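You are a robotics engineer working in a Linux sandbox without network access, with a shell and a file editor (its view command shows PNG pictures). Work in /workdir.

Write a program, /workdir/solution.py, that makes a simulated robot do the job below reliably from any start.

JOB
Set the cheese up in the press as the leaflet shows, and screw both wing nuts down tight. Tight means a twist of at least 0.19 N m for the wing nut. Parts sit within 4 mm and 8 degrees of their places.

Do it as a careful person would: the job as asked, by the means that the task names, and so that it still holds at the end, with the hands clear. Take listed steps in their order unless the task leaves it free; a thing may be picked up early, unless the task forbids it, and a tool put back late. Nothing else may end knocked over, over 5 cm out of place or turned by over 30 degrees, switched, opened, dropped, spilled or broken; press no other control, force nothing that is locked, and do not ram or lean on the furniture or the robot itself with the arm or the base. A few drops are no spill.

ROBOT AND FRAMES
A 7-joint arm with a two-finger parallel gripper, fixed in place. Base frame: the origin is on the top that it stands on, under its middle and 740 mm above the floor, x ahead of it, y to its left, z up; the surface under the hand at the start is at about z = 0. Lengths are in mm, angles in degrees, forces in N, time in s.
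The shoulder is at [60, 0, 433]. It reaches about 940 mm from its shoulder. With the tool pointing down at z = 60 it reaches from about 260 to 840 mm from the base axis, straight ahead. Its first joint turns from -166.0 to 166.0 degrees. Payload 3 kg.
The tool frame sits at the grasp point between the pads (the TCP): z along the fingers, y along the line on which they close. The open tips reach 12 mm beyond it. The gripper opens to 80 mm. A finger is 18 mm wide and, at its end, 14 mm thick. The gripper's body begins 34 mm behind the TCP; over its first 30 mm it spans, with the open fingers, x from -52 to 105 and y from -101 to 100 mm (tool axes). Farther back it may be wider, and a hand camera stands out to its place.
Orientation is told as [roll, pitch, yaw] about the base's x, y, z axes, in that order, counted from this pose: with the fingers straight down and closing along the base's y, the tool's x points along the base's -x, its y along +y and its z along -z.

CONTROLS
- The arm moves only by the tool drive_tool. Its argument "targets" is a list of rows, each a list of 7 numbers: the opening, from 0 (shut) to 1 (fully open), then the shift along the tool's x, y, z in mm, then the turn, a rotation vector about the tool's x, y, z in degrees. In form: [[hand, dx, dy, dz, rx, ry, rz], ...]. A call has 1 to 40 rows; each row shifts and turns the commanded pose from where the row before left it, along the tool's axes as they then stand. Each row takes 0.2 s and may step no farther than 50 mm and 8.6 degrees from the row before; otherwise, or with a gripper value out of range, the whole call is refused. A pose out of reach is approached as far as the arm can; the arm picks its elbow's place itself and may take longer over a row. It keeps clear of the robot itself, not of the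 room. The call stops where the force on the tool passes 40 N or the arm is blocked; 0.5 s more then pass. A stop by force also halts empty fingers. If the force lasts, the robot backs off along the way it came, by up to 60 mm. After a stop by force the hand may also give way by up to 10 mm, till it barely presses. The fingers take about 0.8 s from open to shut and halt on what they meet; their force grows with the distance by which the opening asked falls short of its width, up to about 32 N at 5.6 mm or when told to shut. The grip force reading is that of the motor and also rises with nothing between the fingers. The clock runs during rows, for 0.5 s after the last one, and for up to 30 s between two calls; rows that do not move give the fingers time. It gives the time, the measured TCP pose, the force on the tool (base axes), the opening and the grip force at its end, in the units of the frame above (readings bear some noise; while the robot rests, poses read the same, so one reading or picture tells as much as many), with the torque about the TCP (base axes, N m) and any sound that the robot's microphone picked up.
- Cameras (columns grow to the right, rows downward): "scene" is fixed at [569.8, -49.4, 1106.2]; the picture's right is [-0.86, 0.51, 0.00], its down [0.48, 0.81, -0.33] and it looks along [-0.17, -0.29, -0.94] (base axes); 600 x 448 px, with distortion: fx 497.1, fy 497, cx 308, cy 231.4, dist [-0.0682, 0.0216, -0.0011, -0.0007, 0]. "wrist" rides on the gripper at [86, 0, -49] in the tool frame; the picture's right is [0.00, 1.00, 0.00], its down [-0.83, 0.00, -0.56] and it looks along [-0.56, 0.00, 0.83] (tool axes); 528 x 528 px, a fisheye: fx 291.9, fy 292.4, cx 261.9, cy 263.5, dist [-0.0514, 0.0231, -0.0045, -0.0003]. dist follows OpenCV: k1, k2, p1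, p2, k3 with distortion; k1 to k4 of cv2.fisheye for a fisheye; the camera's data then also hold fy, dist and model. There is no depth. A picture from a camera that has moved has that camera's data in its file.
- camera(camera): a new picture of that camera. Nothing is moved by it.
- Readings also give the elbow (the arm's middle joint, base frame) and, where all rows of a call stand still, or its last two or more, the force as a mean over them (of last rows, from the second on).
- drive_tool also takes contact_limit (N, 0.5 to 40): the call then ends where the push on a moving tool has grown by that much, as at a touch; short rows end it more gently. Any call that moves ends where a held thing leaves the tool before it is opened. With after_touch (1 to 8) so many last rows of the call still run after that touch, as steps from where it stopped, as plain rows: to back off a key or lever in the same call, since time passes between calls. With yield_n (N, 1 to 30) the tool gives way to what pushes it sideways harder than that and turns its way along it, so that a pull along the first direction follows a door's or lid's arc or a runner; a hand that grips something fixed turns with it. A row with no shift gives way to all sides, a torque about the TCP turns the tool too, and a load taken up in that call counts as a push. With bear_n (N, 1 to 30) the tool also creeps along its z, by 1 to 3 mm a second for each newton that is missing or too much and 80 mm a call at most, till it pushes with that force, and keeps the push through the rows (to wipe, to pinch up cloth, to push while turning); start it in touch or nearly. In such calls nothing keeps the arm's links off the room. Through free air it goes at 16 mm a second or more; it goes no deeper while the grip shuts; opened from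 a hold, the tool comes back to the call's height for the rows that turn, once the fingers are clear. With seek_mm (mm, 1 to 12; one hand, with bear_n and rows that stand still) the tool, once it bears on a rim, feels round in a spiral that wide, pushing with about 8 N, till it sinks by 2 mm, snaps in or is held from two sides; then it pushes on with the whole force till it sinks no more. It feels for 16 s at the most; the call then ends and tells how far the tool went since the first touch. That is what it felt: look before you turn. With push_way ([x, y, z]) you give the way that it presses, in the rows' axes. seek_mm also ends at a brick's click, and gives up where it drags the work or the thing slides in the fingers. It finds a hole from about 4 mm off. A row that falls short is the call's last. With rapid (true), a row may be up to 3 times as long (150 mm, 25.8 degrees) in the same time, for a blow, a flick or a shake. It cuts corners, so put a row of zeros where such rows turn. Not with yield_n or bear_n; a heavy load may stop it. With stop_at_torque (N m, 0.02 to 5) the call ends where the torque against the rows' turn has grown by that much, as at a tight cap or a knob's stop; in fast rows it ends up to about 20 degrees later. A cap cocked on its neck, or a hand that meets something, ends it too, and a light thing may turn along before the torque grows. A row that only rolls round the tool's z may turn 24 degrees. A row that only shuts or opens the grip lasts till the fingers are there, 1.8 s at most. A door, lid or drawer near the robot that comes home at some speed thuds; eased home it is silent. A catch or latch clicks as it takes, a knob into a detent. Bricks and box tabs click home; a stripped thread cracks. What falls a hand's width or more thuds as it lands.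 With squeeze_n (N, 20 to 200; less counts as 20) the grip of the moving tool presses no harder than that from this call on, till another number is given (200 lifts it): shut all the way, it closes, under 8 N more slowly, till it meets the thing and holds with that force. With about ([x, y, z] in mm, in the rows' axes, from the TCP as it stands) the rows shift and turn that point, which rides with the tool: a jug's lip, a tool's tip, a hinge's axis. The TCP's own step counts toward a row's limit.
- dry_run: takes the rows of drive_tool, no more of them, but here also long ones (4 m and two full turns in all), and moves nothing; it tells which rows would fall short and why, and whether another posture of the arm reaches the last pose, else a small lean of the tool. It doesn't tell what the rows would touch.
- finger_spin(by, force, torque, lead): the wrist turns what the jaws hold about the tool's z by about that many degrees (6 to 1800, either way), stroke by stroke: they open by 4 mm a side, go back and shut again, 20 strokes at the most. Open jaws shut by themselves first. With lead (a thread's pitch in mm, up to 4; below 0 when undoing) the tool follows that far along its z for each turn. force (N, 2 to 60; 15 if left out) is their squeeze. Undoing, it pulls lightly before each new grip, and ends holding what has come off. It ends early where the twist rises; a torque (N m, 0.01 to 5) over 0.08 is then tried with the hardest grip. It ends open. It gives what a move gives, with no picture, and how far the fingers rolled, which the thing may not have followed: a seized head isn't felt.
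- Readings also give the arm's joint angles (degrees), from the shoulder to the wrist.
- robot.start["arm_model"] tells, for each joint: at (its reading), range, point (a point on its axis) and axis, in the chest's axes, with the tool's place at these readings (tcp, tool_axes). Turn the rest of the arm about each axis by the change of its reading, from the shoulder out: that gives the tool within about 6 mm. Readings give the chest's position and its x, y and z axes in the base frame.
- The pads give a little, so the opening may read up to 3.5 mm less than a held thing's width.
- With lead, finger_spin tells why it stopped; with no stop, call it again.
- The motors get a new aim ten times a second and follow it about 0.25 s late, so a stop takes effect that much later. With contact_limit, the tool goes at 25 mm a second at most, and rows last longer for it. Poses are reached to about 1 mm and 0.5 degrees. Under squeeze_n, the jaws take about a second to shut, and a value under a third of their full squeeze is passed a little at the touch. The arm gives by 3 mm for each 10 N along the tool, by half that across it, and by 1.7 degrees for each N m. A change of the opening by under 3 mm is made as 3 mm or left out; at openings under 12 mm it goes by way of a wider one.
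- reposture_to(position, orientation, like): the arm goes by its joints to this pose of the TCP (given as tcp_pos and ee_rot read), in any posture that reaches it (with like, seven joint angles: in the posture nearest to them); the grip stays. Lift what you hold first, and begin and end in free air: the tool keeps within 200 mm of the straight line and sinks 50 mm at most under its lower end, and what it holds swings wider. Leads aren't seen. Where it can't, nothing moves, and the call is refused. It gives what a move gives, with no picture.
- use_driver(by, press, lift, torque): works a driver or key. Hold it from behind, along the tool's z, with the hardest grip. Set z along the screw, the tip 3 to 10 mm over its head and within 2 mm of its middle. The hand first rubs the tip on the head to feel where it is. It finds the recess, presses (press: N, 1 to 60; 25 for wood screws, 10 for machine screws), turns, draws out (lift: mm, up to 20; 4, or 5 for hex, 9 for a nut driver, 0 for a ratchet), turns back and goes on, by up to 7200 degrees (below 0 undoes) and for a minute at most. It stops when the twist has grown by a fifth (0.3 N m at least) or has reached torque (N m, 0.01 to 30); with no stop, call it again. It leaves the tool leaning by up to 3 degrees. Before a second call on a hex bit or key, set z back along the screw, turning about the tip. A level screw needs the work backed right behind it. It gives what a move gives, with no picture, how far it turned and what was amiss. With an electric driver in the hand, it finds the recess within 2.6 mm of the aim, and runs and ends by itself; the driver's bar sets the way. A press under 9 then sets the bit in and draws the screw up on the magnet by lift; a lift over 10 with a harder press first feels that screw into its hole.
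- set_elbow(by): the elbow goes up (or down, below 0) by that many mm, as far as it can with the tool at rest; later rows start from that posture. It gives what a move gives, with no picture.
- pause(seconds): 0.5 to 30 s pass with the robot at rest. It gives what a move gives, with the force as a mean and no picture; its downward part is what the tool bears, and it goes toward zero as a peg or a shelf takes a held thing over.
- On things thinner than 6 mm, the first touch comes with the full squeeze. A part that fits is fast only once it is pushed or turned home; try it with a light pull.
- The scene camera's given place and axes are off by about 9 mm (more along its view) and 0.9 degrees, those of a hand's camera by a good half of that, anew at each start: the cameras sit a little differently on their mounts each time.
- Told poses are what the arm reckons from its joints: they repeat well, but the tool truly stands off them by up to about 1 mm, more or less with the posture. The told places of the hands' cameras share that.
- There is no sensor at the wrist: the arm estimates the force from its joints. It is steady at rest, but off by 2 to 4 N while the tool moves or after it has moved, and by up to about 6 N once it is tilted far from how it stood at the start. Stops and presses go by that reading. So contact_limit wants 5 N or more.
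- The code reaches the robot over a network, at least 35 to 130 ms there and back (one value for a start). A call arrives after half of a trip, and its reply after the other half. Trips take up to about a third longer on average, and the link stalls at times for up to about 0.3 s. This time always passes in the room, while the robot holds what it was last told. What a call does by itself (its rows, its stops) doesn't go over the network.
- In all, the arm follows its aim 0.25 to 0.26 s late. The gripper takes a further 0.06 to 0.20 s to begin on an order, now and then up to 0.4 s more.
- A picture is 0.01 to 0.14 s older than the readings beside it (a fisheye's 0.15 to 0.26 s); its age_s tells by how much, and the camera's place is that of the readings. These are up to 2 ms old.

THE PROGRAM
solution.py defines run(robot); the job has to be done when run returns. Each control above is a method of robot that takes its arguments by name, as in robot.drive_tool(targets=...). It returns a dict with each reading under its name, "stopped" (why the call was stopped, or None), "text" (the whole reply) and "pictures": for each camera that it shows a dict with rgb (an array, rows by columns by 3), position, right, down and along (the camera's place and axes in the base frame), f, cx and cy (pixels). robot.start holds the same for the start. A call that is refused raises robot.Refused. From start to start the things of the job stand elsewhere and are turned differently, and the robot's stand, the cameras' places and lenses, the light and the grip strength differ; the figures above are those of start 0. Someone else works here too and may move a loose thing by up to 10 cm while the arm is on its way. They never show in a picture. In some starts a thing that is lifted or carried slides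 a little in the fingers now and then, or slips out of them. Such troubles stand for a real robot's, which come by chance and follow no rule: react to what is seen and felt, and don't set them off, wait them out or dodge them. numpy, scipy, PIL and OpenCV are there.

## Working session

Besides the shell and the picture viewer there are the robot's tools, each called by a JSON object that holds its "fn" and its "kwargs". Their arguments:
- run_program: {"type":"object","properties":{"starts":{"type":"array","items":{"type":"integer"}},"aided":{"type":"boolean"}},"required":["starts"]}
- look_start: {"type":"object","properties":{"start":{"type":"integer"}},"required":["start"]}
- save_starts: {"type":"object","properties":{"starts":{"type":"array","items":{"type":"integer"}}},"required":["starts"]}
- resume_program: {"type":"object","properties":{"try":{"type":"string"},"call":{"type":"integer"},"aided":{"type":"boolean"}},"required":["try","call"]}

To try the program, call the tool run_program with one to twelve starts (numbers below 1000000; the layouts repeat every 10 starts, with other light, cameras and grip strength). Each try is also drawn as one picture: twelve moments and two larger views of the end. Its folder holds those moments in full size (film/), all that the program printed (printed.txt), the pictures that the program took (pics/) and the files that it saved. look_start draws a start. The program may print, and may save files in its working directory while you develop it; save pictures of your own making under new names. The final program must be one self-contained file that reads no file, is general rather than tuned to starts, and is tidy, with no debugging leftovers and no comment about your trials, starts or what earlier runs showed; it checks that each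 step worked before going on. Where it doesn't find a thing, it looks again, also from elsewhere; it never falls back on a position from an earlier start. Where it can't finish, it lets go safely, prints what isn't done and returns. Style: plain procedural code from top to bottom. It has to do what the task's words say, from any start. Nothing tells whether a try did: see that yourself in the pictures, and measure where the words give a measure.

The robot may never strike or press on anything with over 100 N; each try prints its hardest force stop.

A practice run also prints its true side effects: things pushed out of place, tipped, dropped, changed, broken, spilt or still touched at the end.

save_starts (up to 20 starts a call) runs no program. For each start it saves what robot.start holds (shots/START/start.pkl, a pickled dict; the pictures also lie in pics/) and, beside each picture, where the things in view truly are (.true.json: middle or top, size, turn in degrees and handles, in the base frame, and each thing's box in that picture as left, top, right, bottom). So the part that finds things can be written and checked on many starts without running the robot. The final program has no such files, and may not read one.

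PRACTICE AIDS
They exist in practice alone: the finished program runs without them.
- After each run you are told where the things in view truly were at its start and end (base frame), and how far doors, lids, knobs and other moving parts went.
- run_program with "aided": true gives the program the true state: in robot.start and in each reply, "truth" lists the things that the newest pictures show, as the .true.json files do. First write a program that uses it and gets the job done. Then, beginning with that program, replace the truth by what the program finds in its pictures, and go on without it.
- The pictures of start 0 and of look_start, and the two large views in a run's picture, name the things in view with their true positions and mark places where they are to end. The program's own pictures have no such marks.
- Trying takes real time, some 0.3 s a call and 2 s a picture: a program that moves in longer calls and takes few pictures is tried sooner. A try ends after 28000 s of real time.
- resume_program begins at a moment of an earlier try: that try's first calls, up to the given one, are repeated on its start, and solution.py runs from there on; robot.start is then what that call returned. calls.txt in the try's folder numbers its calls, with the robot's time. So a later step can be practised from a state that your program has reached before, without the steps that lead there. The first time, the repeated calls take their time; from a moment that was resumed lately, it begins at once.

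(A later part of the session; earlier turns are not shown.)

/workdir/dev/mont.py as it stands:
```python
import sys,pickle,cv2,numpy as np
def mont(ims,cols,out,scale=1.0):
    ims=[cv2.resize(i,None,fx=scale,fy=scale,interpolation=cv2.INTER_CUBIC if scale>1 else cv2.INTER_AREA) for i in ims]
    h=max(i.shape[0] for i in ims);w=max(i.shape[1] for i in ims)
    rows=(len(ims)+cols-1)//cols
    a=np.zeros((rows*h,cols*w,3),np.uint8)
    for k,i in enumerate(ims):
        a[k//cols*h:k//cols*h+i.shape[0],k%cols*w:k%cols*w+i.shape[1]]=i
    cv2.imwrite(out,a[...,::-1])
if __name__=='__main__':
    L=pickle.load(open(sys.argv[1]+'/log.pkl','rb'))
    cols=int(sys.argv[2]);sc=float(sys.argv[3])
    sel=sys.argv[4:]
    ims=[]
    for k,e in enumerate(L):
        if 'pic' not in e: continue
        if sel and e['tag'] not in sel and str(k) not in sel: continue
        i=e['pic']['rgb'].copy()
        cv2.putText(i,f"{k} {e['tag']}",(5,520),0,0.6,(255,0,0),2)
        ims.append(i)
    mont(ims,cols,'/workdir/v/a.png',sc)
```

```bash
cd /workdir/dev; ls -la; cat mk.sh; cat p0_head.py p1_arm.py
```

```text
total 156
drwxr-xr-x 2 agent agent  4096 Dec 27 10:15 .
drwxr-xr-x 9 agent agent  4096 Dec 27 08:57 ..
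-rw-r--r-- 1 agent agent  1849 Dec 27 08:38 base.py
-rw-r--r-- 1 agent agent   248 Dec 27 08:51 cal9.npy
-rw-r--r-- 1 agent agent  1556 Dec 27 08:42 cam.py
-rw-r--r-- 1 agent agent  2822 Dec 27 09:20 devhook.py
-rw-r--r-- 1 agent agent  1301 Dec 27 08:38 e1.py
-rw-r--r-- 1 agent agent  2086 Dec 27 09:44 e10.py
-rw-r--r-- 1 agent agent  1887 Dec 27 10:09 e11.py
-rw-r--r-- 1 agent agent  2003 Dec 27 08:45 e2.py
-rw-r--r-- 1 agent agent  3229 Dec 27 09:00 e3.py
-rw-r--r-- 1 agent agent  2897 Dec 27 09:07 e4.py
-rw-r--r-- 1 agent agent  2110 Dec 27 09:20 e5.py
-rw-r--r-- 1 agent agent  1633 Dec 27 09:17 e6.py
-rw-r--r-- 1 agent agent  2317 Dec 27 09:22 e7.py
-rw-r--r-- 1 agent agent  1979 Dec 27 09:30 e8.py
-rw-r--r-- 1 agent agent  3193 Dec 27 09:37 e9.py
-rw-r--r-- 1 agent agent  2800 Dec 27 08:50 fit0.py
-rw-r--r-- 1 agent agent   911 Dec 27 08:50 g1.py
-rw-r--r-- 1 agent agent  3424 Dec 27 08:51 g2.py
-rw-r--r-- 1 agent agent  1177 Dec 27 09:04 g3.py
-rw-r--r-- 1 agent agent  1011 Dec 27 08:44 k2.py
-rw-r--r-- 1 agent agent  1633 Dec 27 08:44 kin.py
-rwxr-xr-x 1 agent agent   116 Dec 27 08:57 mk.sh
-rw-r--r-- 1 agent agent   925 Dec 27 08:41 mont.py
-rw-r--r-- 1 agent agent  1944 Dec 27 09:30 nutfit.py
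-rw-r--r-- 1 agent agent  2792 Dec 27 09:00 off.py
-rw-r--r-- 1 agent agent  4775 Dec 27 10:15 p0_head.py
-rw-r--r-- 1 agent agent 10698 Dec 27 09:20 p1_arm.py
-rw-r--r-- 1 agent agent 10850 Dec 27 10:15 p2_see.py
-rw-r--r-- 1 agent agent  3273 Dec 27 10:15 p3_find.py
-rw-r--r-- 1 agent agent  1219 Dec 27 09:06 rings.py
-rw-r--r-- 1 agent agent   876 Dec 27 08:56 t1.py
-rw-r--r-- 1 agent agent   522 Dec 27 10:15 t2.py
#!/bin/bash
cd /workdir/dev; cat p[0-9]_*.py devhook.py "$@" > ../solution.py; python3 -m py_compile ../solution.py
"""Set the cheese up in the press and screw both wing nuts down.

The leaflet's order: whey pan between the pins, mould in the pan, follower on
the curd, bar over both rods, a spring on each rod, a wing nut on each rod.
Lengths are in mm, angles in degrees; poses are 4 x 4 matrices in the base frame.
"""
import itertools

import cv2
import numpy as np
from scipy.fft import fft2, ifft2
from scipy.optimize import least_squares
from scipy.spatial.transform import Rotation

# ---------------------------------------------------------------- the things

DECK = 32.0
ROD_X = 100.0
ROD_TOP = 220.0
BOARD_TOP = 10.0
PAN_FLOOR = 4.0
CURD_TOP = 52.0
CLUTTER = 45.0

# A tube is (x, y, inner radius, outer radius, bottom, top); a box is (x, y,
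# half length, half width, bottom, top). A thing's origin is under its middle.
TUBES = {
    "press": [(x, 0, 0, 5, DECK, ROD_TOP) for x in (-ROD_X, ROD_X)]
    + [(x, y, 0, 3.8, DECK, 44) for x in (-52.9, 52.9) for y in (-52.9, 52.9)],
    "pan": [(0, 0, 66.5, 68, 0, 20), (0, 0, 0, 66.5, 0, PAN_FLOOR)],
    "mould": [(0, 0, 49.5, 52.7, 0, 85), (0, 0, 0, 60, 0, 4), (0, 0, 0, 49.5, 0, CURD_TOP)],
    "follower": [(0, 0, 0, 46.6, 0, 16), (0, 0, 0, 18.5, 16, 60)],
    "spring": [(0, 0, 6.4, 12, 0, 36)],
    "nut": [(0, 0, 5, 10.5, 0, 14)],
}
BOXES = {
    "press": [(0, 0, 129.3, 84.5, 0, DECK - 1)],
    "bar": [(0, 0, 124.8, 20.8, 0, 24)],
    "board": [(0, 0, 85, 60, 0, BOARD_TOP)],
    "nut": [(x, 0, 8, 2.3, 8, 26) for x in (-18, 18)],
    "stand": [(-15, 47, 175, 175, 65, 100), (10, 0, 125, 100, 100, 240), (-140, 160, 30, 30, 100, 1200)],
    "leaflet": [(0, 24 * i - 84, 210, 12, 0, 33 * (i + 1)) for i in range(8)],
}

state = {}
world = {}


class Trouble(Exception):
    """A step did not go as it should."""


# ---------------------------------------------------------------- geometry

def pose(xyz=(0, 0, 0), yaw=0.0, pitch=0.0, roll=0.0):
    frame = np.eye(4)
    frame[:3, :3] = Rotation.from_euler("xyz", [roll, pitch, yaw], degrees=True).as_matrix()
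    frame[:3, 3] = xyz
    return frame


DOWN = np.diag([-1.0, 1.0, -1.0, 1.0])
inverse = np.linalg.inv


def hand_pose(xyz, yaw, lean=0.0):
    """Fingers down, the camera behind as seen along yaw; lean tips the fingers forward."""
    return pose(xyz, yaw, -lean) @ DOWN


def shifted(frame, by):
    return pose(by) @ frame


def raised(frame, by):
    return shifted(frame, (0, 0, by))


def carry(frame, points):
    return np.asarray(points, float) @ frame[:3, :3].T + frame[:3, 3]


def heading(vector):
    return np.degrees(np.arctan2(vector[1], vector[0]))


def unit(angle):
    angle = np.radians(angle)
    return np.stack([np.cos(angle), np.sin(angle), 0 * angle], -1)


def wrap(angle, period=360.0):
    return (angle + period / 2) % period - period / 2


def tilt_of(frame):
    return np.degrees(np.arccos(min(1.0, abs(frame[2, 2]))))


def turn_between(a, b):
    return np.degrees(Rotation.from_matrix(a[:3, :3].T @ b[:3, :3]).as_rotvec())


def kind_of(name):
    return name.split()[0]


def distance_to(kind, points):
    """Signed distance of points, given in a thing's own frame, from that thing."""
    best = np.full(points.shape[:-1], np.inf)
    x, y, z = np.moveaxis(points, -1, 0)
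    gaps = [[abs(x - cx) - a, abs(y - cy) - b, np.maximum(z0 - z, z - z1)]
            for cx, cy, a, b, z0, z1 in BOXES.get(kind, [])]
    for cx, cy, inner, outer, z0, z1 in TUBES.get(kind, []):
        r = np.hypot(x - cx, y - cy)
        gaps.append([np.maximum(r - outer, inner - r if inner else -outer), np.maximum(z0 - z, z - z1)])
    for gap in map(np.array, gaps):
        best = np.minimum(best, np.linalg.norm(np.maximum(gap, 0), axis=0) + np.minimum(gap.max(0), 0))
    return best


def segment(a, b, spacing):
    """Points along a straight edge, each followed by the edge's direction."""
    a, b = np.array(a, float), np.array(b, float)
    length = np.linalg.norm(b - a)
    count = max(2, int(length / spacing))
    steps = (np.arange(count)[:, None] + 0.5) / count
    return np.c_[a + steps * (b - a), np.tile((b - a) / length, (count, 1))]


def ring(x, y, z, radius, spacing):
    count = max(16, int(2 * np.pi * radius / spacing))
    angles = np.arange(count) * 360.0 / count
    return np.c_[[x, y, z] + radius * unit(angles), unit(angles + 90)]


def rectangle(x, y, a, b, z, spacing):
    corners = [(x + a, y + b, z), (x - a, y + b, z), (x - a, y - b, z), (x + a, y - b, z)]
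    return np.vstack([segment(corners[i - 1], corners[i], spacing) for i in range(4)])


def hull_points(kind):
    edges = [ring(x, y, z, r, 10) for x, y, _, r, *ends in TUBES.get(kind, []) for z in ends]
    edges += [rectangle(x, y, a, b, z, 10) for x, y, a, b, *ends in BOXES.get(kind, []) for z in ends]
    return np.vstack(edges)[:, :3]


# ---------------------------------------------------------------- the arm

# Balls (x, y, z, radius) that fill the hand, its camera and the last link, in tool axes.
HAND_BALLS = np.array(
    [(0, y, -55, 22) for y in range(-81, 82, 18)]
    + [(0, y, -80, 30) for y in range(-75, 76, 25)]
    + [(-38, 0, -58, 18), (-38, 0, -84, 18), (92, 0, -62, 21), (58, 0, -77, 12), (0, -75, -138, 28)]
    + [(0, 0, z, 47) for z in (-140, -180, -220, -255)], float)
# Balls of the wrist and forearm: (back along the forearm, along joint 6's axis, radius).
ARM_BALLS = np.array([(0, 0, 50), (0, 55, 52), (60, 80, 42), (120, 85, 42), (180, 55, 50),
                      (240, 10, 58), (310, 0, 60)], float)
LIMIT_MARGIN = np.array([5, 5, 5, 1.5, 5, 2, 6])


def arm_at(joints):
    """A point and the axis of every joint, and the tool's pose."""
    model = state["arm"]
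    turn, shift = np.eye(3), state["chest"]
    points, axes = [], []
    for axis, point, angle in zip(model["axis"], model["point"], np.radians(joints - model["at"])):
        points.append(turn @ point + shift)
        axes.append(turn @ axis)
        step = cv2.Rodrigues(axis * angle)[0]
        shift = shift + turn @ (point - step @ point)
        turn = turn @ step
    tool = np.eye(4)
    tool[:3, :3] = turn @ model["tool_axes"].T
    tool[:3, 3] = turn @ model["tcp"] + shift
    return np.array(points), np.array(axes), tool


def joints_for(target, seed):
    """Joint angles near seed that put the tool at target, or None."""
    low, high = state["arm"]["range"].T + [LIMIT_MARGIN, -LIMIT_MARGIN]
    low[3] = 36.0
    stiffness = np.array([0.002, 0.002, 0.02, 0.002, 0.02, 0.002, 0.002])
    joints = np.clip(seed, low, high)
    for _ in range(40):
        points, axes, tool = arm_at(joints)
        twist = cv2.Rodrigues(target[:3, :3] @ tool[:3, :3].T)[0].ravel()
        error = np.r_[target[:3, 3] - tool[:3, 3], 200 * twist]
        jacobian = np.radians(np.r_[np.cross(axes, tool[:3, 3] - points).T, 200 * axes.T])
        push = jacobian.T @ error + stiffness ** 2 * (seed - joints)
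        normal = jacobian.T @ jacobian + np.diag(stiffness ** 2 + 1e-5 * error @ error)
        step = np.linalg.solve(normal, push)
        free = ~(((joints <= low) & (step < 0)) | ((joints >= high) & (step > 0)))
        step[:] = 0
        step[free] = np.linalg.solve(normal[np.ix_(free, free)], push[free])
        joints = np.clip(joints + step * min(1, 20 / (abs(step).max() + 1e-9)), low, high)
        if abs(step).max() < 0.02:
            break
    return joints if np.linalg.norm(error) < 0.5 else None


def from_shoulder(xyz):
    """Level distance and bearing of a point from the shoulder."""
    offset = np.asarray(xyz)[:2] - state["arm"]["point"][0][:2]
    return np.linalg.norm(offset), heading(offset)


def polar(distance, bearing, z):
    return np.r_[state["arm"]["point"][0][:2], z] + distance * unit(bearing)


def posture_for(target, folded=False):
    """Joint angles for a pose, elbow up. Folded, the hand hangs inside the wrist: for near things."""
    distance, bearing = from_shoulder(target[:3, 3])
    roll = bearing - heading(target[:3, 1]) + 90
    if folded:
        seed = [bearing + 5, 25, 10, 155, 150, -5, roll - 150]
    else:
        seed = [bearing, 25, 0, np.interp(distance, [300, 800], [160, 70]), 0, 25, roll]
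    seed[6] = wrap(seed[6] + 45) - 45
    return joints_for(target, np.array(seed, float))


def clearance(joints, opening=80.0, ignore=(), grip=None, floor=0.0):
    """The least distance of the arm, the hand and what it holds from the things around."""
    points, axes, tool = arm_at(joints)
    fingers = [(0, side * (opening / 2 + out), z, 9)
               for side in (-1, 1) for out, z in ((6, 3), (9, -12), (16, -26))]
    balls = np.r_[HAND_BALLS, fingers]
    centres = np.r_[carry(tool, balls[:, :3]),
                    points[5] - ARM_BALLS[:, :1] * axes[4] + ARM_BALLS[:, 1:2] * axes[5]]
    radii = np.r_[balls[:, 3], ARM_BALLS[:, 2]]
    if grip:
        load = carry(tool @ grip[1], hull_points(kind_of(grip[0])))
        centres, radii = np.r_[centres, load], np.r_[radii, np.zeros(len(load))]
    height = centres[:, 2] - radii
    if not floor:
        height[len(HAND_BALLS):len(balls)] = np.inf
    least = height.min() - floor
    for name, frame in world.items():
        if name not in ignore:
            least = min(least, (distance_to(kind_of(name), carry(inverse(frame), centres)) - radii).min())
    return least


def swing_clearance(a, b):
    count = int(abs(b - a).max() / 2.5) + 2
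    return min(clearance(q, state["gap"], grip=state["grip"], floor=CLUTTER) for q in np.linspace(a, b, count))


def stops_near(joints):
    """Postures above and beside a given one, from which the way may be clear."""
    tool = arm_at(joints)[2]
    distance, bearing = from_shoulder(tool[:3, 3])
    z = tool[2, 3]
    if abs(joints[4]) > 90:
        stops = [posture_for(hand_pose(polar(225, bearing, 215), bearing + 180), folded=True)]
        for reach, height in ((312, 345), (290, 430)):
            above = hand_pose(polar(reach, bearing, height), bearing - joints[6])
            stops.append(joints_for(above, np.array([bearing, 0, 0, 160, 0, 30, joints[6]])))
        return stops
    reach = np.clip(distance, 312, 760)
    places = [(reach, 0, height) for height in (z + 50, z + 110, 345) if z < height <= 345]
    places.append((np.clip(distance, 290, 700), 0, 430))
    if state["grip"] and z < 250:
        places += [(reach, side * np.degrees(170 / reach), z + up) for side in (-1, 1) for up in (0, 70)]
    stops = []
    for reach, aside, height in places:
        above = pose(yaw=aside) @ tool
        above[:3, 3] = polar(reach, bearing + aside, height)
        stops.append(joints_for(above, joints + [aside, 0, 0, 0, 0, 0, 0]))
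    return stops


def route_to(goal):
    """Postures to swing through, ending with goal, that keep clear of everything known."""
    start = state["joints"]
    at_ends = min(swing_clearance(start, start), swing_clearance(goal, goal)) - 1.5
    if swing_clearance(start, goal) >= min(20, at_ends):
        return [goal]
    stops = [q for q in stops_near(start) + stops_near(goal) if q is not None]
    stops = [start] + [q for q in stops if swing_clearance(q, q) > 10] + [goal]
    places = np.array([arm_at(q)[2][:3, 3] for q in stops])
    cost = (abs(np.array(stops)[:, None] - stops).max(2) + 25 + places[:, 2] * (0.2 if state["grip"] else 0))
    last = len(stops) - 1
    routes = [(0, *via, last) for count in range(4) for via in itertools.permutations(range(1, last), count)]
    routes.sort(key=lambda route: cost[route[:-1], route[1:]].sum())
    legs = {}
    for margin in (20, 10):
        for route in routes:
            for leg in zip(route, route[1:]):
                if leg not in legs:
                    legs[leg] = swing_clearance(stops[leg[0]], stops[leg[1]])
                if legs[leg] < (min(margin, at_ends) if leg[0] == 0 or leg[1] == last else margin):
                    break
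            else:
                return [stops[i] for i in route[1:]]
    raise Trouble("no clear way for the arm")


# ---------------------------------------------------------------- moving

def note(reply):
    roll, pitch, yaw = reply["ee_rot"]
    state.update(tool=pose(reply["tcp_pos"], yaw, pitch, roll) @ DOWN, gap=reply["finger_gap"],
                 joints=np.array(reply["joint angles"], float), force=np.array(reply["contact_force"]),
                 torque=np.array(reply["torque"]))
    return reply


def drive(rows, **options):
    """Run rows of (shift, turn) with the present opening. Returns why it stopped, or None."""
    rows = [[state["opening"] / 80] + [float(v) for v in row] for row in rows]
    for first in range(0, len(rows), 40):
        reply = note(state["robot"].drive_tool(targets=rows[first:first + 40], **options))
        if reply["stopped"]:
            return reply["stopped"]
    return None


STILL = [0.0] * 6


def rows_to(target, step, start=None):
    start = state["tool"] if start is None else start
    shift, turn = target[:3, 3] - start[:3, 3], turn_between(start, target)
    count = int(max(np.linalg.norm(shift) / step, np.linalg.norm(turn) / min(8.0, step / 2))) + 1
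    axes = [start[:3, :3] @ cv2.Rodrigues(np.radians(turn) * i / count)[0] for i in range(count)]
    return [np.r_[shift @ now, turn] / count for now in axes]


def move(target, step=25.0):
    """Go straight to a pose through free air."""
    stopped = drive(rows_to(target, step))
    if stopped or np.linalg.norm(state["tool"][:3, 3] - target[:3, 3]) > 6:
        raise Trouble(f"the hand did not get to its place ({stopped})")


def move_exactly(target, step=25.0):
    move(target, step)
    for _ in range(3):
        if (np.linalg.norm(state["tool"][:3, 3] - target[:3, 3]) < 0.3
                and np.linalg.norm(turn_between(state["tool"], target)) < 0.2):
            break
        drive(rows_to(target, step) + [STILL])


def feel_to(target, step=2.0, limit=7.0):
    """Go slowly toward a pose; True if something was touched on the way."""
    return bool(drive(rows_to(target, step), contact_limit=limit))


def set_opening(width):
    state["opening"] = float(np.clip(width, 0, 80))
    drive([STILL])


def swing(joints, splits=4):
    """Go by the joints. With a load only level ways are taken, so a refused swing is made in halves."""
    tool = arm_at(joints)[2]
    angles = Rotation.from_matrix((tool @ DOWN)[:3, :3]).as_euler("xyz", degrees=True)
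    try:
        reply = note(state["robot"].reposture_to(position=tool[:3, 3].tolist(), orientation=angles.tolist(),
                                                 like=joints.tolist()))
    except state["robot"].Refused as refusal:
        if not splits:
            raise Trouble(f"the arm cannot swing there ({refusal})")
        swing((state["joints"] + joints) / 2, splits - 1)
        return swing(joints, splits - 1)
    if reply["stopped"]:
        raise Trouble(f"the arm was stopped on its way ({reply['stopped']})")


def travel(goal):
    """Take the arm to the joint angles goal, round everything in the way."""
    if goal is None:
        raise Trouble("a place is out of reach")
    for joints in route_to(goal):
        swing(joints)


def begin(robot):
    world.clear()
    world["stand"] = pose()
    state.clear()
    state.update(robot=robot, opening=80.0, grip=None, mount=np.eye(4),
                 arm={key: np.array(value, float) for key, value in robot.start["arm_model"].items()},
                 chest=np.array(robot.start["chest position"], float))
    state["arm"]["axis"] /= np.linalg.norm(state["arm"]["axis"], axis=1)[:, None]
    note(robot.start)
```

```bash
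cd /workdir/dev; cat p2_see.py p3_find.py devhook.py off.py t2.py
```

```text
# ---------------------------------------------------------------- seeing

def view_of(reply, camera):
    view = dict(reply["pictures"][camera])
    view["told"] = np.eye(4)
    view["told"][:3] = np.array([view["right"], view["down"], view["along"], view["position"]], float).T
    view["image"] = cv2.GaussianBlur(view["rgb"].astype(np.float32), (0, 0), 0.6)
    view.update(on_hand=camera == "wrist", tool=state["tool"], gap=state["gap"])
    return view


def look(camera="wrist"):
    """Take a picture with the arm at rest."""
    note(state["robot"].pause(seconds=0.5))
    return view_of(state["robot"].camera(camera=camera), camera)


def camera_of(view, mount=None):
    if not view["on_hand"]:
        return view["told"]
    return view["told"] @ (state["mount"] if mount is None else mount)


def project(view, points, mount=None):
    camera = camera_of(view, mount)
    x, y, z = np.moveaxis((points - camera[:3, 3]) @ camera[:3, :3], -1, 0)
    k = view["dist"]
    if view["model"] == "fisheye":
        r = np.hypot(x, y) + 1e-9
        angle = np.minimum(np.arctan2(r, z), 1.5)
        scale = angle * np.polyval([k[3], k[2], k[1], k[0], 1], angle ** 2) / r
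        u, v = x * scale, y * scale
    else:
        x, y = (np.clip(c / np.maximum(z, 1), -1.2, 1.2) for c in (x, y))
        r = x * x + y * y
        scale = np.polyval([k[4], k[1], k[0], 1], r)
        u = x * scale + 2 * k[2] * x * y + k[3] * (r + 2 * x * x)
        v = y * scale + 2 * k[3] * x * y + k[2] * (r + 2 * y * y)
    return np.stack([view["f"] * u + view["cx"], view["fy"] * v + view["cy"]], -1)


def sample(image, pixels):
    pixels = pixels.astype(np.float32)
    return cv2.remap(image, pixels[..., 0], pixels[..., 1], cv2.INTER_LINEAR)


def blocked(points, eye, boxes, tubes, shrink=0.4):
    """Which of the sight lines from the points to the eye pass through these solids."""
    ray = eye - points + 1e-9
    hit = np.zeros(points.shape[:-1], bool)
    for x, y, a, b, z0, z1 in boxes:
        low, high = np.array([x - a, y - b, z0]) + shrink, np.array([x + a, y + b, z1]) - shrink
        t0, t1 = (low - points) / ray, (high - points) / ray
        hit |= np.maximum(np.minimum(t0, t1).max(-1), 0) < np.minimum(np.maximum(t0, t1).min(-1), 1)
    for x, y, inner, outer, z0, z1 in tubes:
        t0, t1 = ((z - points[..., 2]) / ray[..., 2] for z in (z0 + shrink, z1 - shrink))
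        first, last = np.maximum(np.minimum(t0, t1), 0), np.minimum(np.maximum(t0, t1), 1)
        flat, way = points[..., :2] - (x, y), ray[..., :2]
        nearest = np.clip(-(flat * way).sum(-1) / (way * way).sum(-1), first, last)
        near, r0, r1 = (np.linalg.norm(flat + t[..., None] * way, axis=-1) for t in (nearest, first, last))
        hit |= (first < last) & (near < outer - shrink) & (np.maximum(r0, r1) > inner + shrink)
    return hit


def in_sight(view, points, things):
    """Which points lie in the picture, hidden neither by the hand nor by any of the things."""
    pixels = project(view, points)
    size = np.array(view["rgb"].shape[1::-1])
    seen = ((pixels > 4) & (pixels < size - 5)).all(-1)
    eye = camera_of(view)[:3, 3]
    solids = [(frame, BOXES.get(kind_of(name), []), TUBES.get(kind_of(name), []))
              for name, frame in things.items() if name != "leaflet"]
    if view["on_hand"]:
        seen &= np.linalg.norm(pixels - (view["cx"], view["cy"]), axis=-1) < 284
        half = view["gap"] / 2
        hand = [(0, 0, 25, 105, -110, -31)]
        for side in (-1, 1):
            hand += [(0, side * (half + 7), 11, 8, -12, 14), (0, side * (half + 16), 13, 15, -36, -8)]
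        solids.append((view["tool"], hand, []))
    for frame, boxes, tubes in solids:
        back = inverse(frame)
        seen &= ~blocked(carry(back, points), carry(back, eye), boxes, tubes)
    return seen


LEAFLET = np.array([(-210, -96, 0), (210, -96, 0), (210, 96, 265), (-210, 96, 265)])
WING = [(9, 3.5), (21.8, 9), (25.8, 20), (22.5, 27), (15, 26.2), (8, 14)]
NUT_PARTS = [np.vstack([ring(0, 0, 0, 12, 3), ring(0, 0, 14, 9.5, 3)])[:, :3]] + [
    np.array([(side * x, y, z) for x, z in WING for y in (-2.25, 2.25)]) for side in (-1, 1)]


def silhouette(parts, eye):
    """The outer contour, seen from eye, of a thing that is made of convex parts."""
    axes = np.linalg.svd(eye[None])[2]

    def flat(points):
        local = (points - eye) @ axes.T
        return (100 * local[:, 1:] / local[:, :1]).astype(np.float32)

    loops = [part[cv2.convexHull(flat(part), returnPoints=False)[:, 0]] for part in parts]
    edges = []
    for loop in loops:
        edge = np.vstack([segment(a, b, 1.2) for a, b in zip(loop, np.roll(loop, 1, 0))])
        others = [flat(other) for other in loops if other is not loop]
        edges.append(edge[[all(cv2.pointPolygonTest(other, tuple(spot), True) < -0.3 for other in others)
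                           for spot in flat(edge[:, :3])]])
    return np.vstack(edges)


def outline(kind, eye):
    """The edges of a thing that stand out when seen from eye: points, each with its direction."""
    edges = []

    def rim(x, y, z, radius, facing, spacing):
        """facing: 1 keeps the half toward the eye, -1 the other half, 0 all of it."""
        edge = ring(x, y, z, radius, spacing)
        outward = (edge[:, :2] - (x, y)) / radius
        edges.append(edge[facing * ((eye[:2] - edge[:, :2]) * outward).sum(1) >= 0])

    def flanks(x, y, radius, z0, z1, spacing):
        reach = np.linalg.norm(eye[:2] - (x, y))
        if reach > 1.5 * radius:
            for side in (-1, 1):
                foot = (x, y, 0) + radius * unit(heading(eye[:2] - (x, y))
                                                 + side * np.degrees(np.arccos(radius / reach)))
                edges.append(segment(foot + (0, 0, z0), foot + (0, 0, z1), spacing))

    if kind in ("press", "bar", "board"):
        _, _, a, b, _, top = BOXES[kind][0]
        edge = rectangle(0, 0, a, b, top, 6 if kind == "press" else 3)
        outward = np.c_[edge[:, 4], -edge[:, 3]]
        edge[((eye[:2] - edge[:, :2]) * outward).sum(1) > 0, 2] = 0
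        edges.append(edge)
    if kind == "press":
        for x in (-ROD_X, ROD_X):
            flanks(x, 0, 5, 60, ROD_TOP - 4, 6)
            rim(x, 0, ROD_TOP - 0.7, 4.8, -1, 1.5)
    elif kind == "bar":
        for x in (-ROD_X, ROD_X):
            rim(x, 0, 24, 6, 0, 1)
    elif kind in ("pan", "mould", "spring"):
        _, _, inner, outer, _, top = TUBES[kind][0]
        spacing = outer / 15
        rim(0, 0, top, outer, -1, spacing)
        rim(0, 0, top, inner, 0 if kind == "spring" else 1, spacing)
        rim(0, 0, 0, 59.5 if kind == "mould" else outer, 1, spacing)
        flanks(0, 0, outer, 0, top, spacing)
    elif kind == "follower":
        rim(0, 0, 61, 18.7, 0, 2)
        rim(0, 0, 16, 46.6, 0, 3)
        rim(0, 0, 16, 18.5, 1, 2)
        flanks(0, 0, 18.5, 18, 58, 3)
    elif kind == "nut":
        edges.append(silhouette(NUT_PARTS, eye))
    elif kind == "leaflet":
        edges += [segment(a, b, 10) for a, b in zip(LEAFLET, np.roll(LEAFLET, 1, 0))]
    return np.vstack(edges)


def visible_edges(name, frame, view):
    edges = outline(kind_of(name), carry(inverse(frame), camera_of(view)[:3, 3]))
    things = {**world, name: frame}
    if kind_of(name) == "nut":
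        del things[name]
    if state["grip"] and state["grip"][0] != name:
        things[state["grip"][0]] = view["tool"] @ state["grip"][1]
    return edges[in_sight(view, carry(frame, edges[:, :3]), things)]


def edge_profiles(view, frame, edges, offsets):
    """Where the edges fall in the picture, their normals, and the contrast at offsets along those."""
    pixels = project(view, carry(frame, edges[:, :3]))
    along = project(view, carry(frame, edges[:, :3] + 0.2 * edges[:, 3:])) - pixels
    along /= np.linalg.norm(along, axis=1)[:, None] + 1e-9
    normal = np.c_[-along[:, 1], along[:, 0]]
    spots = pixels[:, None] + offsets[:, None] * normal[:, None]
    step = sum(sign * sample(view["image"], spots + (sign * 0.5 * normal + aside * along)[:, None])
               for sign in (-1, 1) for aside in (-1, 0, 1))
    return pixels, normal, np.linalg.norm(step, axis=2) / 3


def match_edges(view, frame, edges, reach):
    """The picture's edge next to each edge point: its place, its normal and whether there is one."""
    offsets = np.arange(-reach - 0.5, reach + 0.6, 0.5)
    pixels, normal, contrast = edge_profiles(view, frame, edges, offsets)
    peak = (contrast[:, 1:-1] >= contrast[:, :-2]) & (contrast[:, 1:-1] > contrast[:, 2:])
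    best = np.argmax(peak * contrast[:, 1:-1] * np.exp(-0.5 * (offsets[1:-1] / reach) ** 2), axis=1)
    rows = np.arange(len(edges))
    before, top, after = (contrast[rows, best + i] for i in range(3))
    offset = offsets[best + 1] + 0.25 * np.clip((before - after) / (before - 2 * top + after - 1e-9), -1, 1)
    return pixels + offset[:, None] * normal, normal, peak[rows, best] & (top > 6)


def nudge(change):
    frame = np.eye(4)
    frame[:3, :3] = cv2.Rodrigues(np.radians(change[3:]))[0]
    frame[:3, 3] = change[:3]
    return frame


# How far (x, y, z, and turns about them) a pose may be expected to lie from its first guess.
STANDING = (20, 20, 0, 0, 0, 10)
STACKED = (20, 20, 10, 5, 5, 10)


def fit(name, guess, views, spread=STANDING, reaches=(5, 3, 2, 1.5), calibrate=False):
    """Fit a thing's outline to the pictures. Returns its pose and the share of edge points that agree.

    With calibrate, the wrist camera's place on its mount is fitted too.
    """
    spread = np.r_[spread, np.array([8, 8, 8, 1, 1, 1]) * calibrate]
    first_mount = state["mount"]
    change = np.zeros(12)
    share = 0.0
    for reach in reaches:
        frame = guess @ nudge(spread[:6] * change[:6])
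        matches, count = [], 0
        for view in views:
            edges = visible_edges(name, frame, view)
            count += len(edges)
            if len(edges):
                spots, normal, found = match_edges(view, frame, edges, reach)
                matches.append((view, edges[found, :3], spots[found], normal[found]))
        if sum(len(match[1]) for match in matches) < 10:
            return guess, 0.0

        def misfit(values):
            frame = guess @ nudge(spread[:6] * values[:6])
            mount = first_mount @ nudge(spread[6:] * values[6:])
            return np.concatenate([((project(view, carry(frame, points), mount) - spots) * normal).sum(1)
                                   for view, points, spots, normal in matches] + [0.5 * values])

        result = least_squares(misfit, change, loss="cauchy", f_scale=max(0.4, reach / 4), max_nfev=25)
        change = result.x
        state["mount"] = first_mount @ nudge(spread[6:] * change[6:])
        share = (abs(result.fun[:-12]) < 0.8).sum() / count
    return guess @ nudge(spread[:6] * change[:6]), share


# ---------------------------------------------------------------- finding

def stencil(kind):
    """The level edges by which a thing is searched for, the cell size of the search and the turns to try."""
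    if kind == "press":
        pins = [ring(x, y, 38, 3.5, 1.5) for x, y, *_ in TUBES[kind][2:]]
        return [rectangle(0, 0, 129.3, 84.5, 31, 3), rectangle(0, 0, 129.3, 84.5, 0, 6)], 4, range(0, 180, 3)
    if kind == "bar":
        return [rectangle(0, 0, 124.8, 20.8, 24, 4)] + [ring(x, 0, 24, 6, 1) for x in (-ROD_X, ROD_X)], 2.5, range(0, 180, 2)
    if kind == "board":
        return [rectangle(0, 0, 85, 60, BOARD_TOP - 2, 3)], 3, range(0, 180, 3)
    if kind == "leaflet":
        return [segment(*LEAFLET[:2], 5), segment(*LEAFLET[2:], 5)], 6, range(0, 360, 2)
    if kind == "nut":
        return [ring(0, 0, 14, 9.5, 2), ring(0, 0, 0, 12, 3)] + [rectangle(x, 0, 7, 2.3, 22, 1.5) for x in (-19, 19)], 1, range(0, 180, 8)
    rings = {"pan": [(20, 67.5)], "mould": [(85, 52), (0, 59.5)], "follower": [(16, 46.6), (61, 18.7)],
             "spring": [(36, 12), (36, 6.4)]}[kind]
    return [ring(0, 0, z, radius, radius / 16) for z, radius in rings], min(2.5, rings[0][1] / 10), [0]


def edge_map(view, points, cell):
    """The picture's edges on a level grid of points, as complex numbers whose angle is twice the normal's."""
    pixels = project(view, points)
    seen = cv2.erode(in_sight(view, points, {}).astype(np.uint8), np.ones((5, 5)))
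    image = cv2.GaussianBlur(sample(view["image"], pixels), (0, 0), 0.8)
    slope = cv2.Sobel(image, -1, 1, 0) + 1j * cv2.Sobel(image, -1, 0, 1)
    return seen * (slope ** 2).sum(2) / ((abs(slope) ** 2).sum(2) + 80.0 ** 2)


def search(kind, views, around, radius, count=4):
    """The likeliest poses of a thing that stands at the height of around and within radius of it."""
    edges, cell, turns = stencil(kind)
    edges = np.vstack(edges)
    half = int((radius + abs(edges[:, :2]).max()) / cell) + 3
    size = cv2.getOptimalDFTSize(2 * half)
    steps = (np.arange(size) - half) * cell
    grid = np.stack(np.broadcast_arrays(steps, steps[:, None], 0), -1)
    layers = {z: fft2(sum(edge_map(view, grid + around + (0, 0, z), cell) for view in views).astype(np.complex64))
              for z in set(edges[:, 2])}
    best, best_turn = np.zeros((size, size)), np.zeros((size, size))
    for turn in turns:
        spots = np.round(carry(pose(yaw=turn), edges[:, :3]) / cell).astype(int)
        normals = -((edges[:, 3] + 1j * edges[:, 4]) * np.exp(1j * np.radians(turn))) ** 2
        total = 0
        for z, layer in layers.items():
            marks, mine = np.zeros((size, size), np.complex64), edges[:, 2] == z
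            np.add.at(marks, (spots[mine, 1], spots[mine, 0]), normals[mine])
            total = total + layer * fft2(marks).conj()
        score = ifft2(total).real / len(edges)
        best_turn[score > best] = turn
        best = np.maximum(best, score)
    best[np.linalg.norm(grid, axis=2) > radius] = 0
    poses = []
    for _ in range(count):
        spot = np.unravel_index(best.argmax(), best.shape)
        poses.append((pose(grid[spot] + around, best_turn[spot]), best[spot]))
        best[np.linalg.norm(grid - grid[spot], axis=2) < 10 * cell] = 0
    return poses



import pickle as _pk, time as _time, os as _os
np.set_printoptions(precision=2, suppress=True, linewidth=200)
LOG = []
_look = look
def look(camera="wrist", tag=""):
    import inspect
    v = _look(camera)
    e = {k: x for k, x in v.items() if k != 'image'}
    e.update(tag=tag or inspect.stack()[1].function, world=dict(world), grip=state['grip'], mount=state['mount'], t=state.get('t'), joints=state['joints'])
    v['k'] = len(LOG)
    LOG.append(e)
    _pk.dump(e, open('view%03d.pkl' % v['k'], 'wb'))
    return v
_note = note
def note(reply):
    state['t'] = reply['t']; state['reply'] = reply
    if reply.get('truth'): state['truth'] = reply['truth']
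    if 'sound' in reply['text'] or 'heard' in reply['text']: print('   SOUND', [l for l in reply['text'].split('\n') if 'sound' in l or 'heard' in l])
    return _note(reply)
def show(tag):
    r = state['reply']
    print(f"{tag}: t={r['t']} p={r['tcp_pos']} rot={r['ee_rot']} F={r['contact_force']} T={r['torque']} gap={r['finger_gap']} gf={r['grip_force']} q={r['joint angles']}", (r['stopped'] or '')[:60])
def fmt(frame):
    return 'p=%s rpy=%s' % (frame[:3, 3], Rotation.from_matrix(frame[:3, :3]).as_euler('xyz', degrees=True))
def checkpoint(tag):
    _pk.dump((dict(world), {k: v for k, v in state.items() if k not in ('robot', 'reply')}), open('cp_%s.pkl' % tag, 'wb'))
    print('CHECKPOINT', tag, 't', state['t'])
def restore(robot, path):
    w, s = _pk.load(open(path, 'rb'))
    world.clear(); world.update(w); state.clear(); state.update(s); state['robot'] = robot
    if 'tcp_pos' in robot.start: note(robot.start)
NAMES={'press base':'press','whey pan':'pan','cheese mould':'mould','wooden follower':'follower','press bar':'bar','press spring':'spring','wing nut':'nut','peg board':'board','leaflet':'leaflet'}
def truth_world(things):
    W={}
    for o in things:
        n=NAMES.get(o['name'])
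        if not n: continue
        if n in('spring','nut'):
            n=n+(' 2' if n+' 1' in W else ' 1')
        W[n]=pose([o['centre'][0],o['centre'][1],o['foot_top_z'][0]],o['yaw'])
    return W
def truth(*names):
    t = state['robot'].camera(camera='scene').get('truth') or []
    for o in t:
        if not names or any(n in o['name'] for n in names): print('   TRUTH', o['name'], o['centre'], o['yaw'], o['tilt'], o['foot_top_z'])

_swing = swing
def swing(joints, splits=4):
    a = state['joints']
    _swing(joints, splits)
    if splits < 4 or abs(state['joints'] - joints).max() > 8: print('      swing', splits, joints, '->', state['joints'], state['t'])
def from_view(robot, path, cp):
    restore(robot, cp)
    v = _pk.load(open(path, 'rb'))
    world.clear(); world.update(v['world']); state.update(grip=v['grip'], opening=0.0 if v['grip'] else v['gap'], joints=v['joints'], tool=v['tool'], gap=v['gap'], mount=v['mount'])
"""offline helpers"""
import pickle,json,glob,sys,time
import numpy as np
np.set_printoptions(precision=2,suppress=True,linewidth=200)
for f in sorted(glob.glob('/workdir/dev/p[0-9]_*.py')):
    exec(compile(open(f).read(),f,'exec'))
from mont import mont
NAMES={'press base':'press','whey pan':'pan','cheese mould':'mould','wooden follower':'follower','press bar':'bar','press spring':'spring','wing nut':'nut','peg board':'board','leaflet':'leaflet'}
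def truth_world(things):
    W={}
    for o in things:
        n=NAMES.get(o['name'])
        if not n: continue
        if n in('spring','nut'):
            n=n+(' 2' if n+' 1' in W else ' 1')
        W[n]=pose([o['centre'][0],o['centre'][1],o['foot_top_z'][0]],o['yaw'])
    return W
def layout(i):
    W={}
    for k in (i%10,i%10+10):
        for c in ('wrist','scene'):
            w=truth_world(json.load(open(f'/workdir/shots/{k}/pics/000_{c}.true.json'))['things'])
            if c=='scene' or True:
                for n in w:
                    if c=='scene' or n.split()[0] not in('spring','nut'): W[n]=w[n]
    return W
class Fake:
    def __init__(s,i): s.start=pickle.load(open(f'/workdir/shots/{i}/start.pkl','rb'))
def setup(i):
    begin(Fake(i)); world.update(layout(i))
def run_dir(n): return sorted(glob.glob('/workdir/runs/%03d_*'%n))[0] if isinstance(n,int) else n
def load(n,k,apply=True):
    v=pickle.load(open(run_dir(n)+'/view%03d.pkl'%k,'rb'))
    v['image']=cv2.GaussianBlur(v['rgb'].astype(np.float32),(0,0),0.6); v['k']=k
    if apply:
        world.clear(); world.update(v['world']); state.update(grip=v['grip'],mount=v['mount'],tool=v['tool'],gap=v['gap'],joints=v['joints'])
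    return v
def nviews(n): return len(glob.glob(run_dir(n)+'/view*.pkl'))
def fmt(frame):
    return 'p=%s rpy=%s' % (frame[:3, 3], Rotation.from_matrix(frame[:3, :3]).as_euler('xyz', degrees=True))
def draw(v,items=None,sc=1.0,box=None,label=True):
    im=cv2.resize(v['rgb'],None,fx=sc,fy=sc,interpolation=cv2.INTER_CUBIC)
    if items is None:
        items={n:f for n,f in world.items() if n not in('stand','leaflet')}
        if state.get('grip'): items[state['grip'][0]]=v['tool']@state['grip'][1]
    for n,f in items.items():
        e=visible_edges(n,f,v)
        for u in project(v,carry(f,e[:,:3])):
            cv2.circle(im,tuple(int(a) for a in ((u+.5)*sc-.5)*16),12,(0,255,0),-1,cv2.LINE_AA,4)
    if box: im=im[int(box[1]*sc):int(box[3]*sc),int(box[0]*sc):int(box[2]*sc)].copy()
    if label: cv2.putText(im,f"{v['k']} {v['tag']}",(5,im.shape[0]-8),0,0.6,(255,0,0),2)
    return im
def sheet(n,ks,cols=3,sc=1.0,box=None,overlay=True):
    ims=[]
    for k in ks:
        v=load(n,k); ims.append(draw(v,None if overlay else {},sc,box))
    mont(ims,cols,'/workdir/v/a.png')
if 'arm' not in state: begin(Fake(0))
from off import *
for i in range(20):
    setup(i); T=dict(world); world.clear(); world['stand']=pose()
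    for cam in ('scene','wrist'):
        v=view_of(state['robot'].start,cam); t=time.time()
        C=search('press',[v],np.array([450.,-100,0]),600); t=time.time()-t
        out=[]
        for f,sc in C:
            g,s=fit('press',f,[v],reaches=(5,3,2))
            out.append('%.2f/%.2f n%d e%.0f'%(sc,s,len(visible_edges('press',g,v)),np.linalg.norm(g[:2,3]-T['press'][:2,3])))
        print(i,cam,'%.1fs'%t,out)
```

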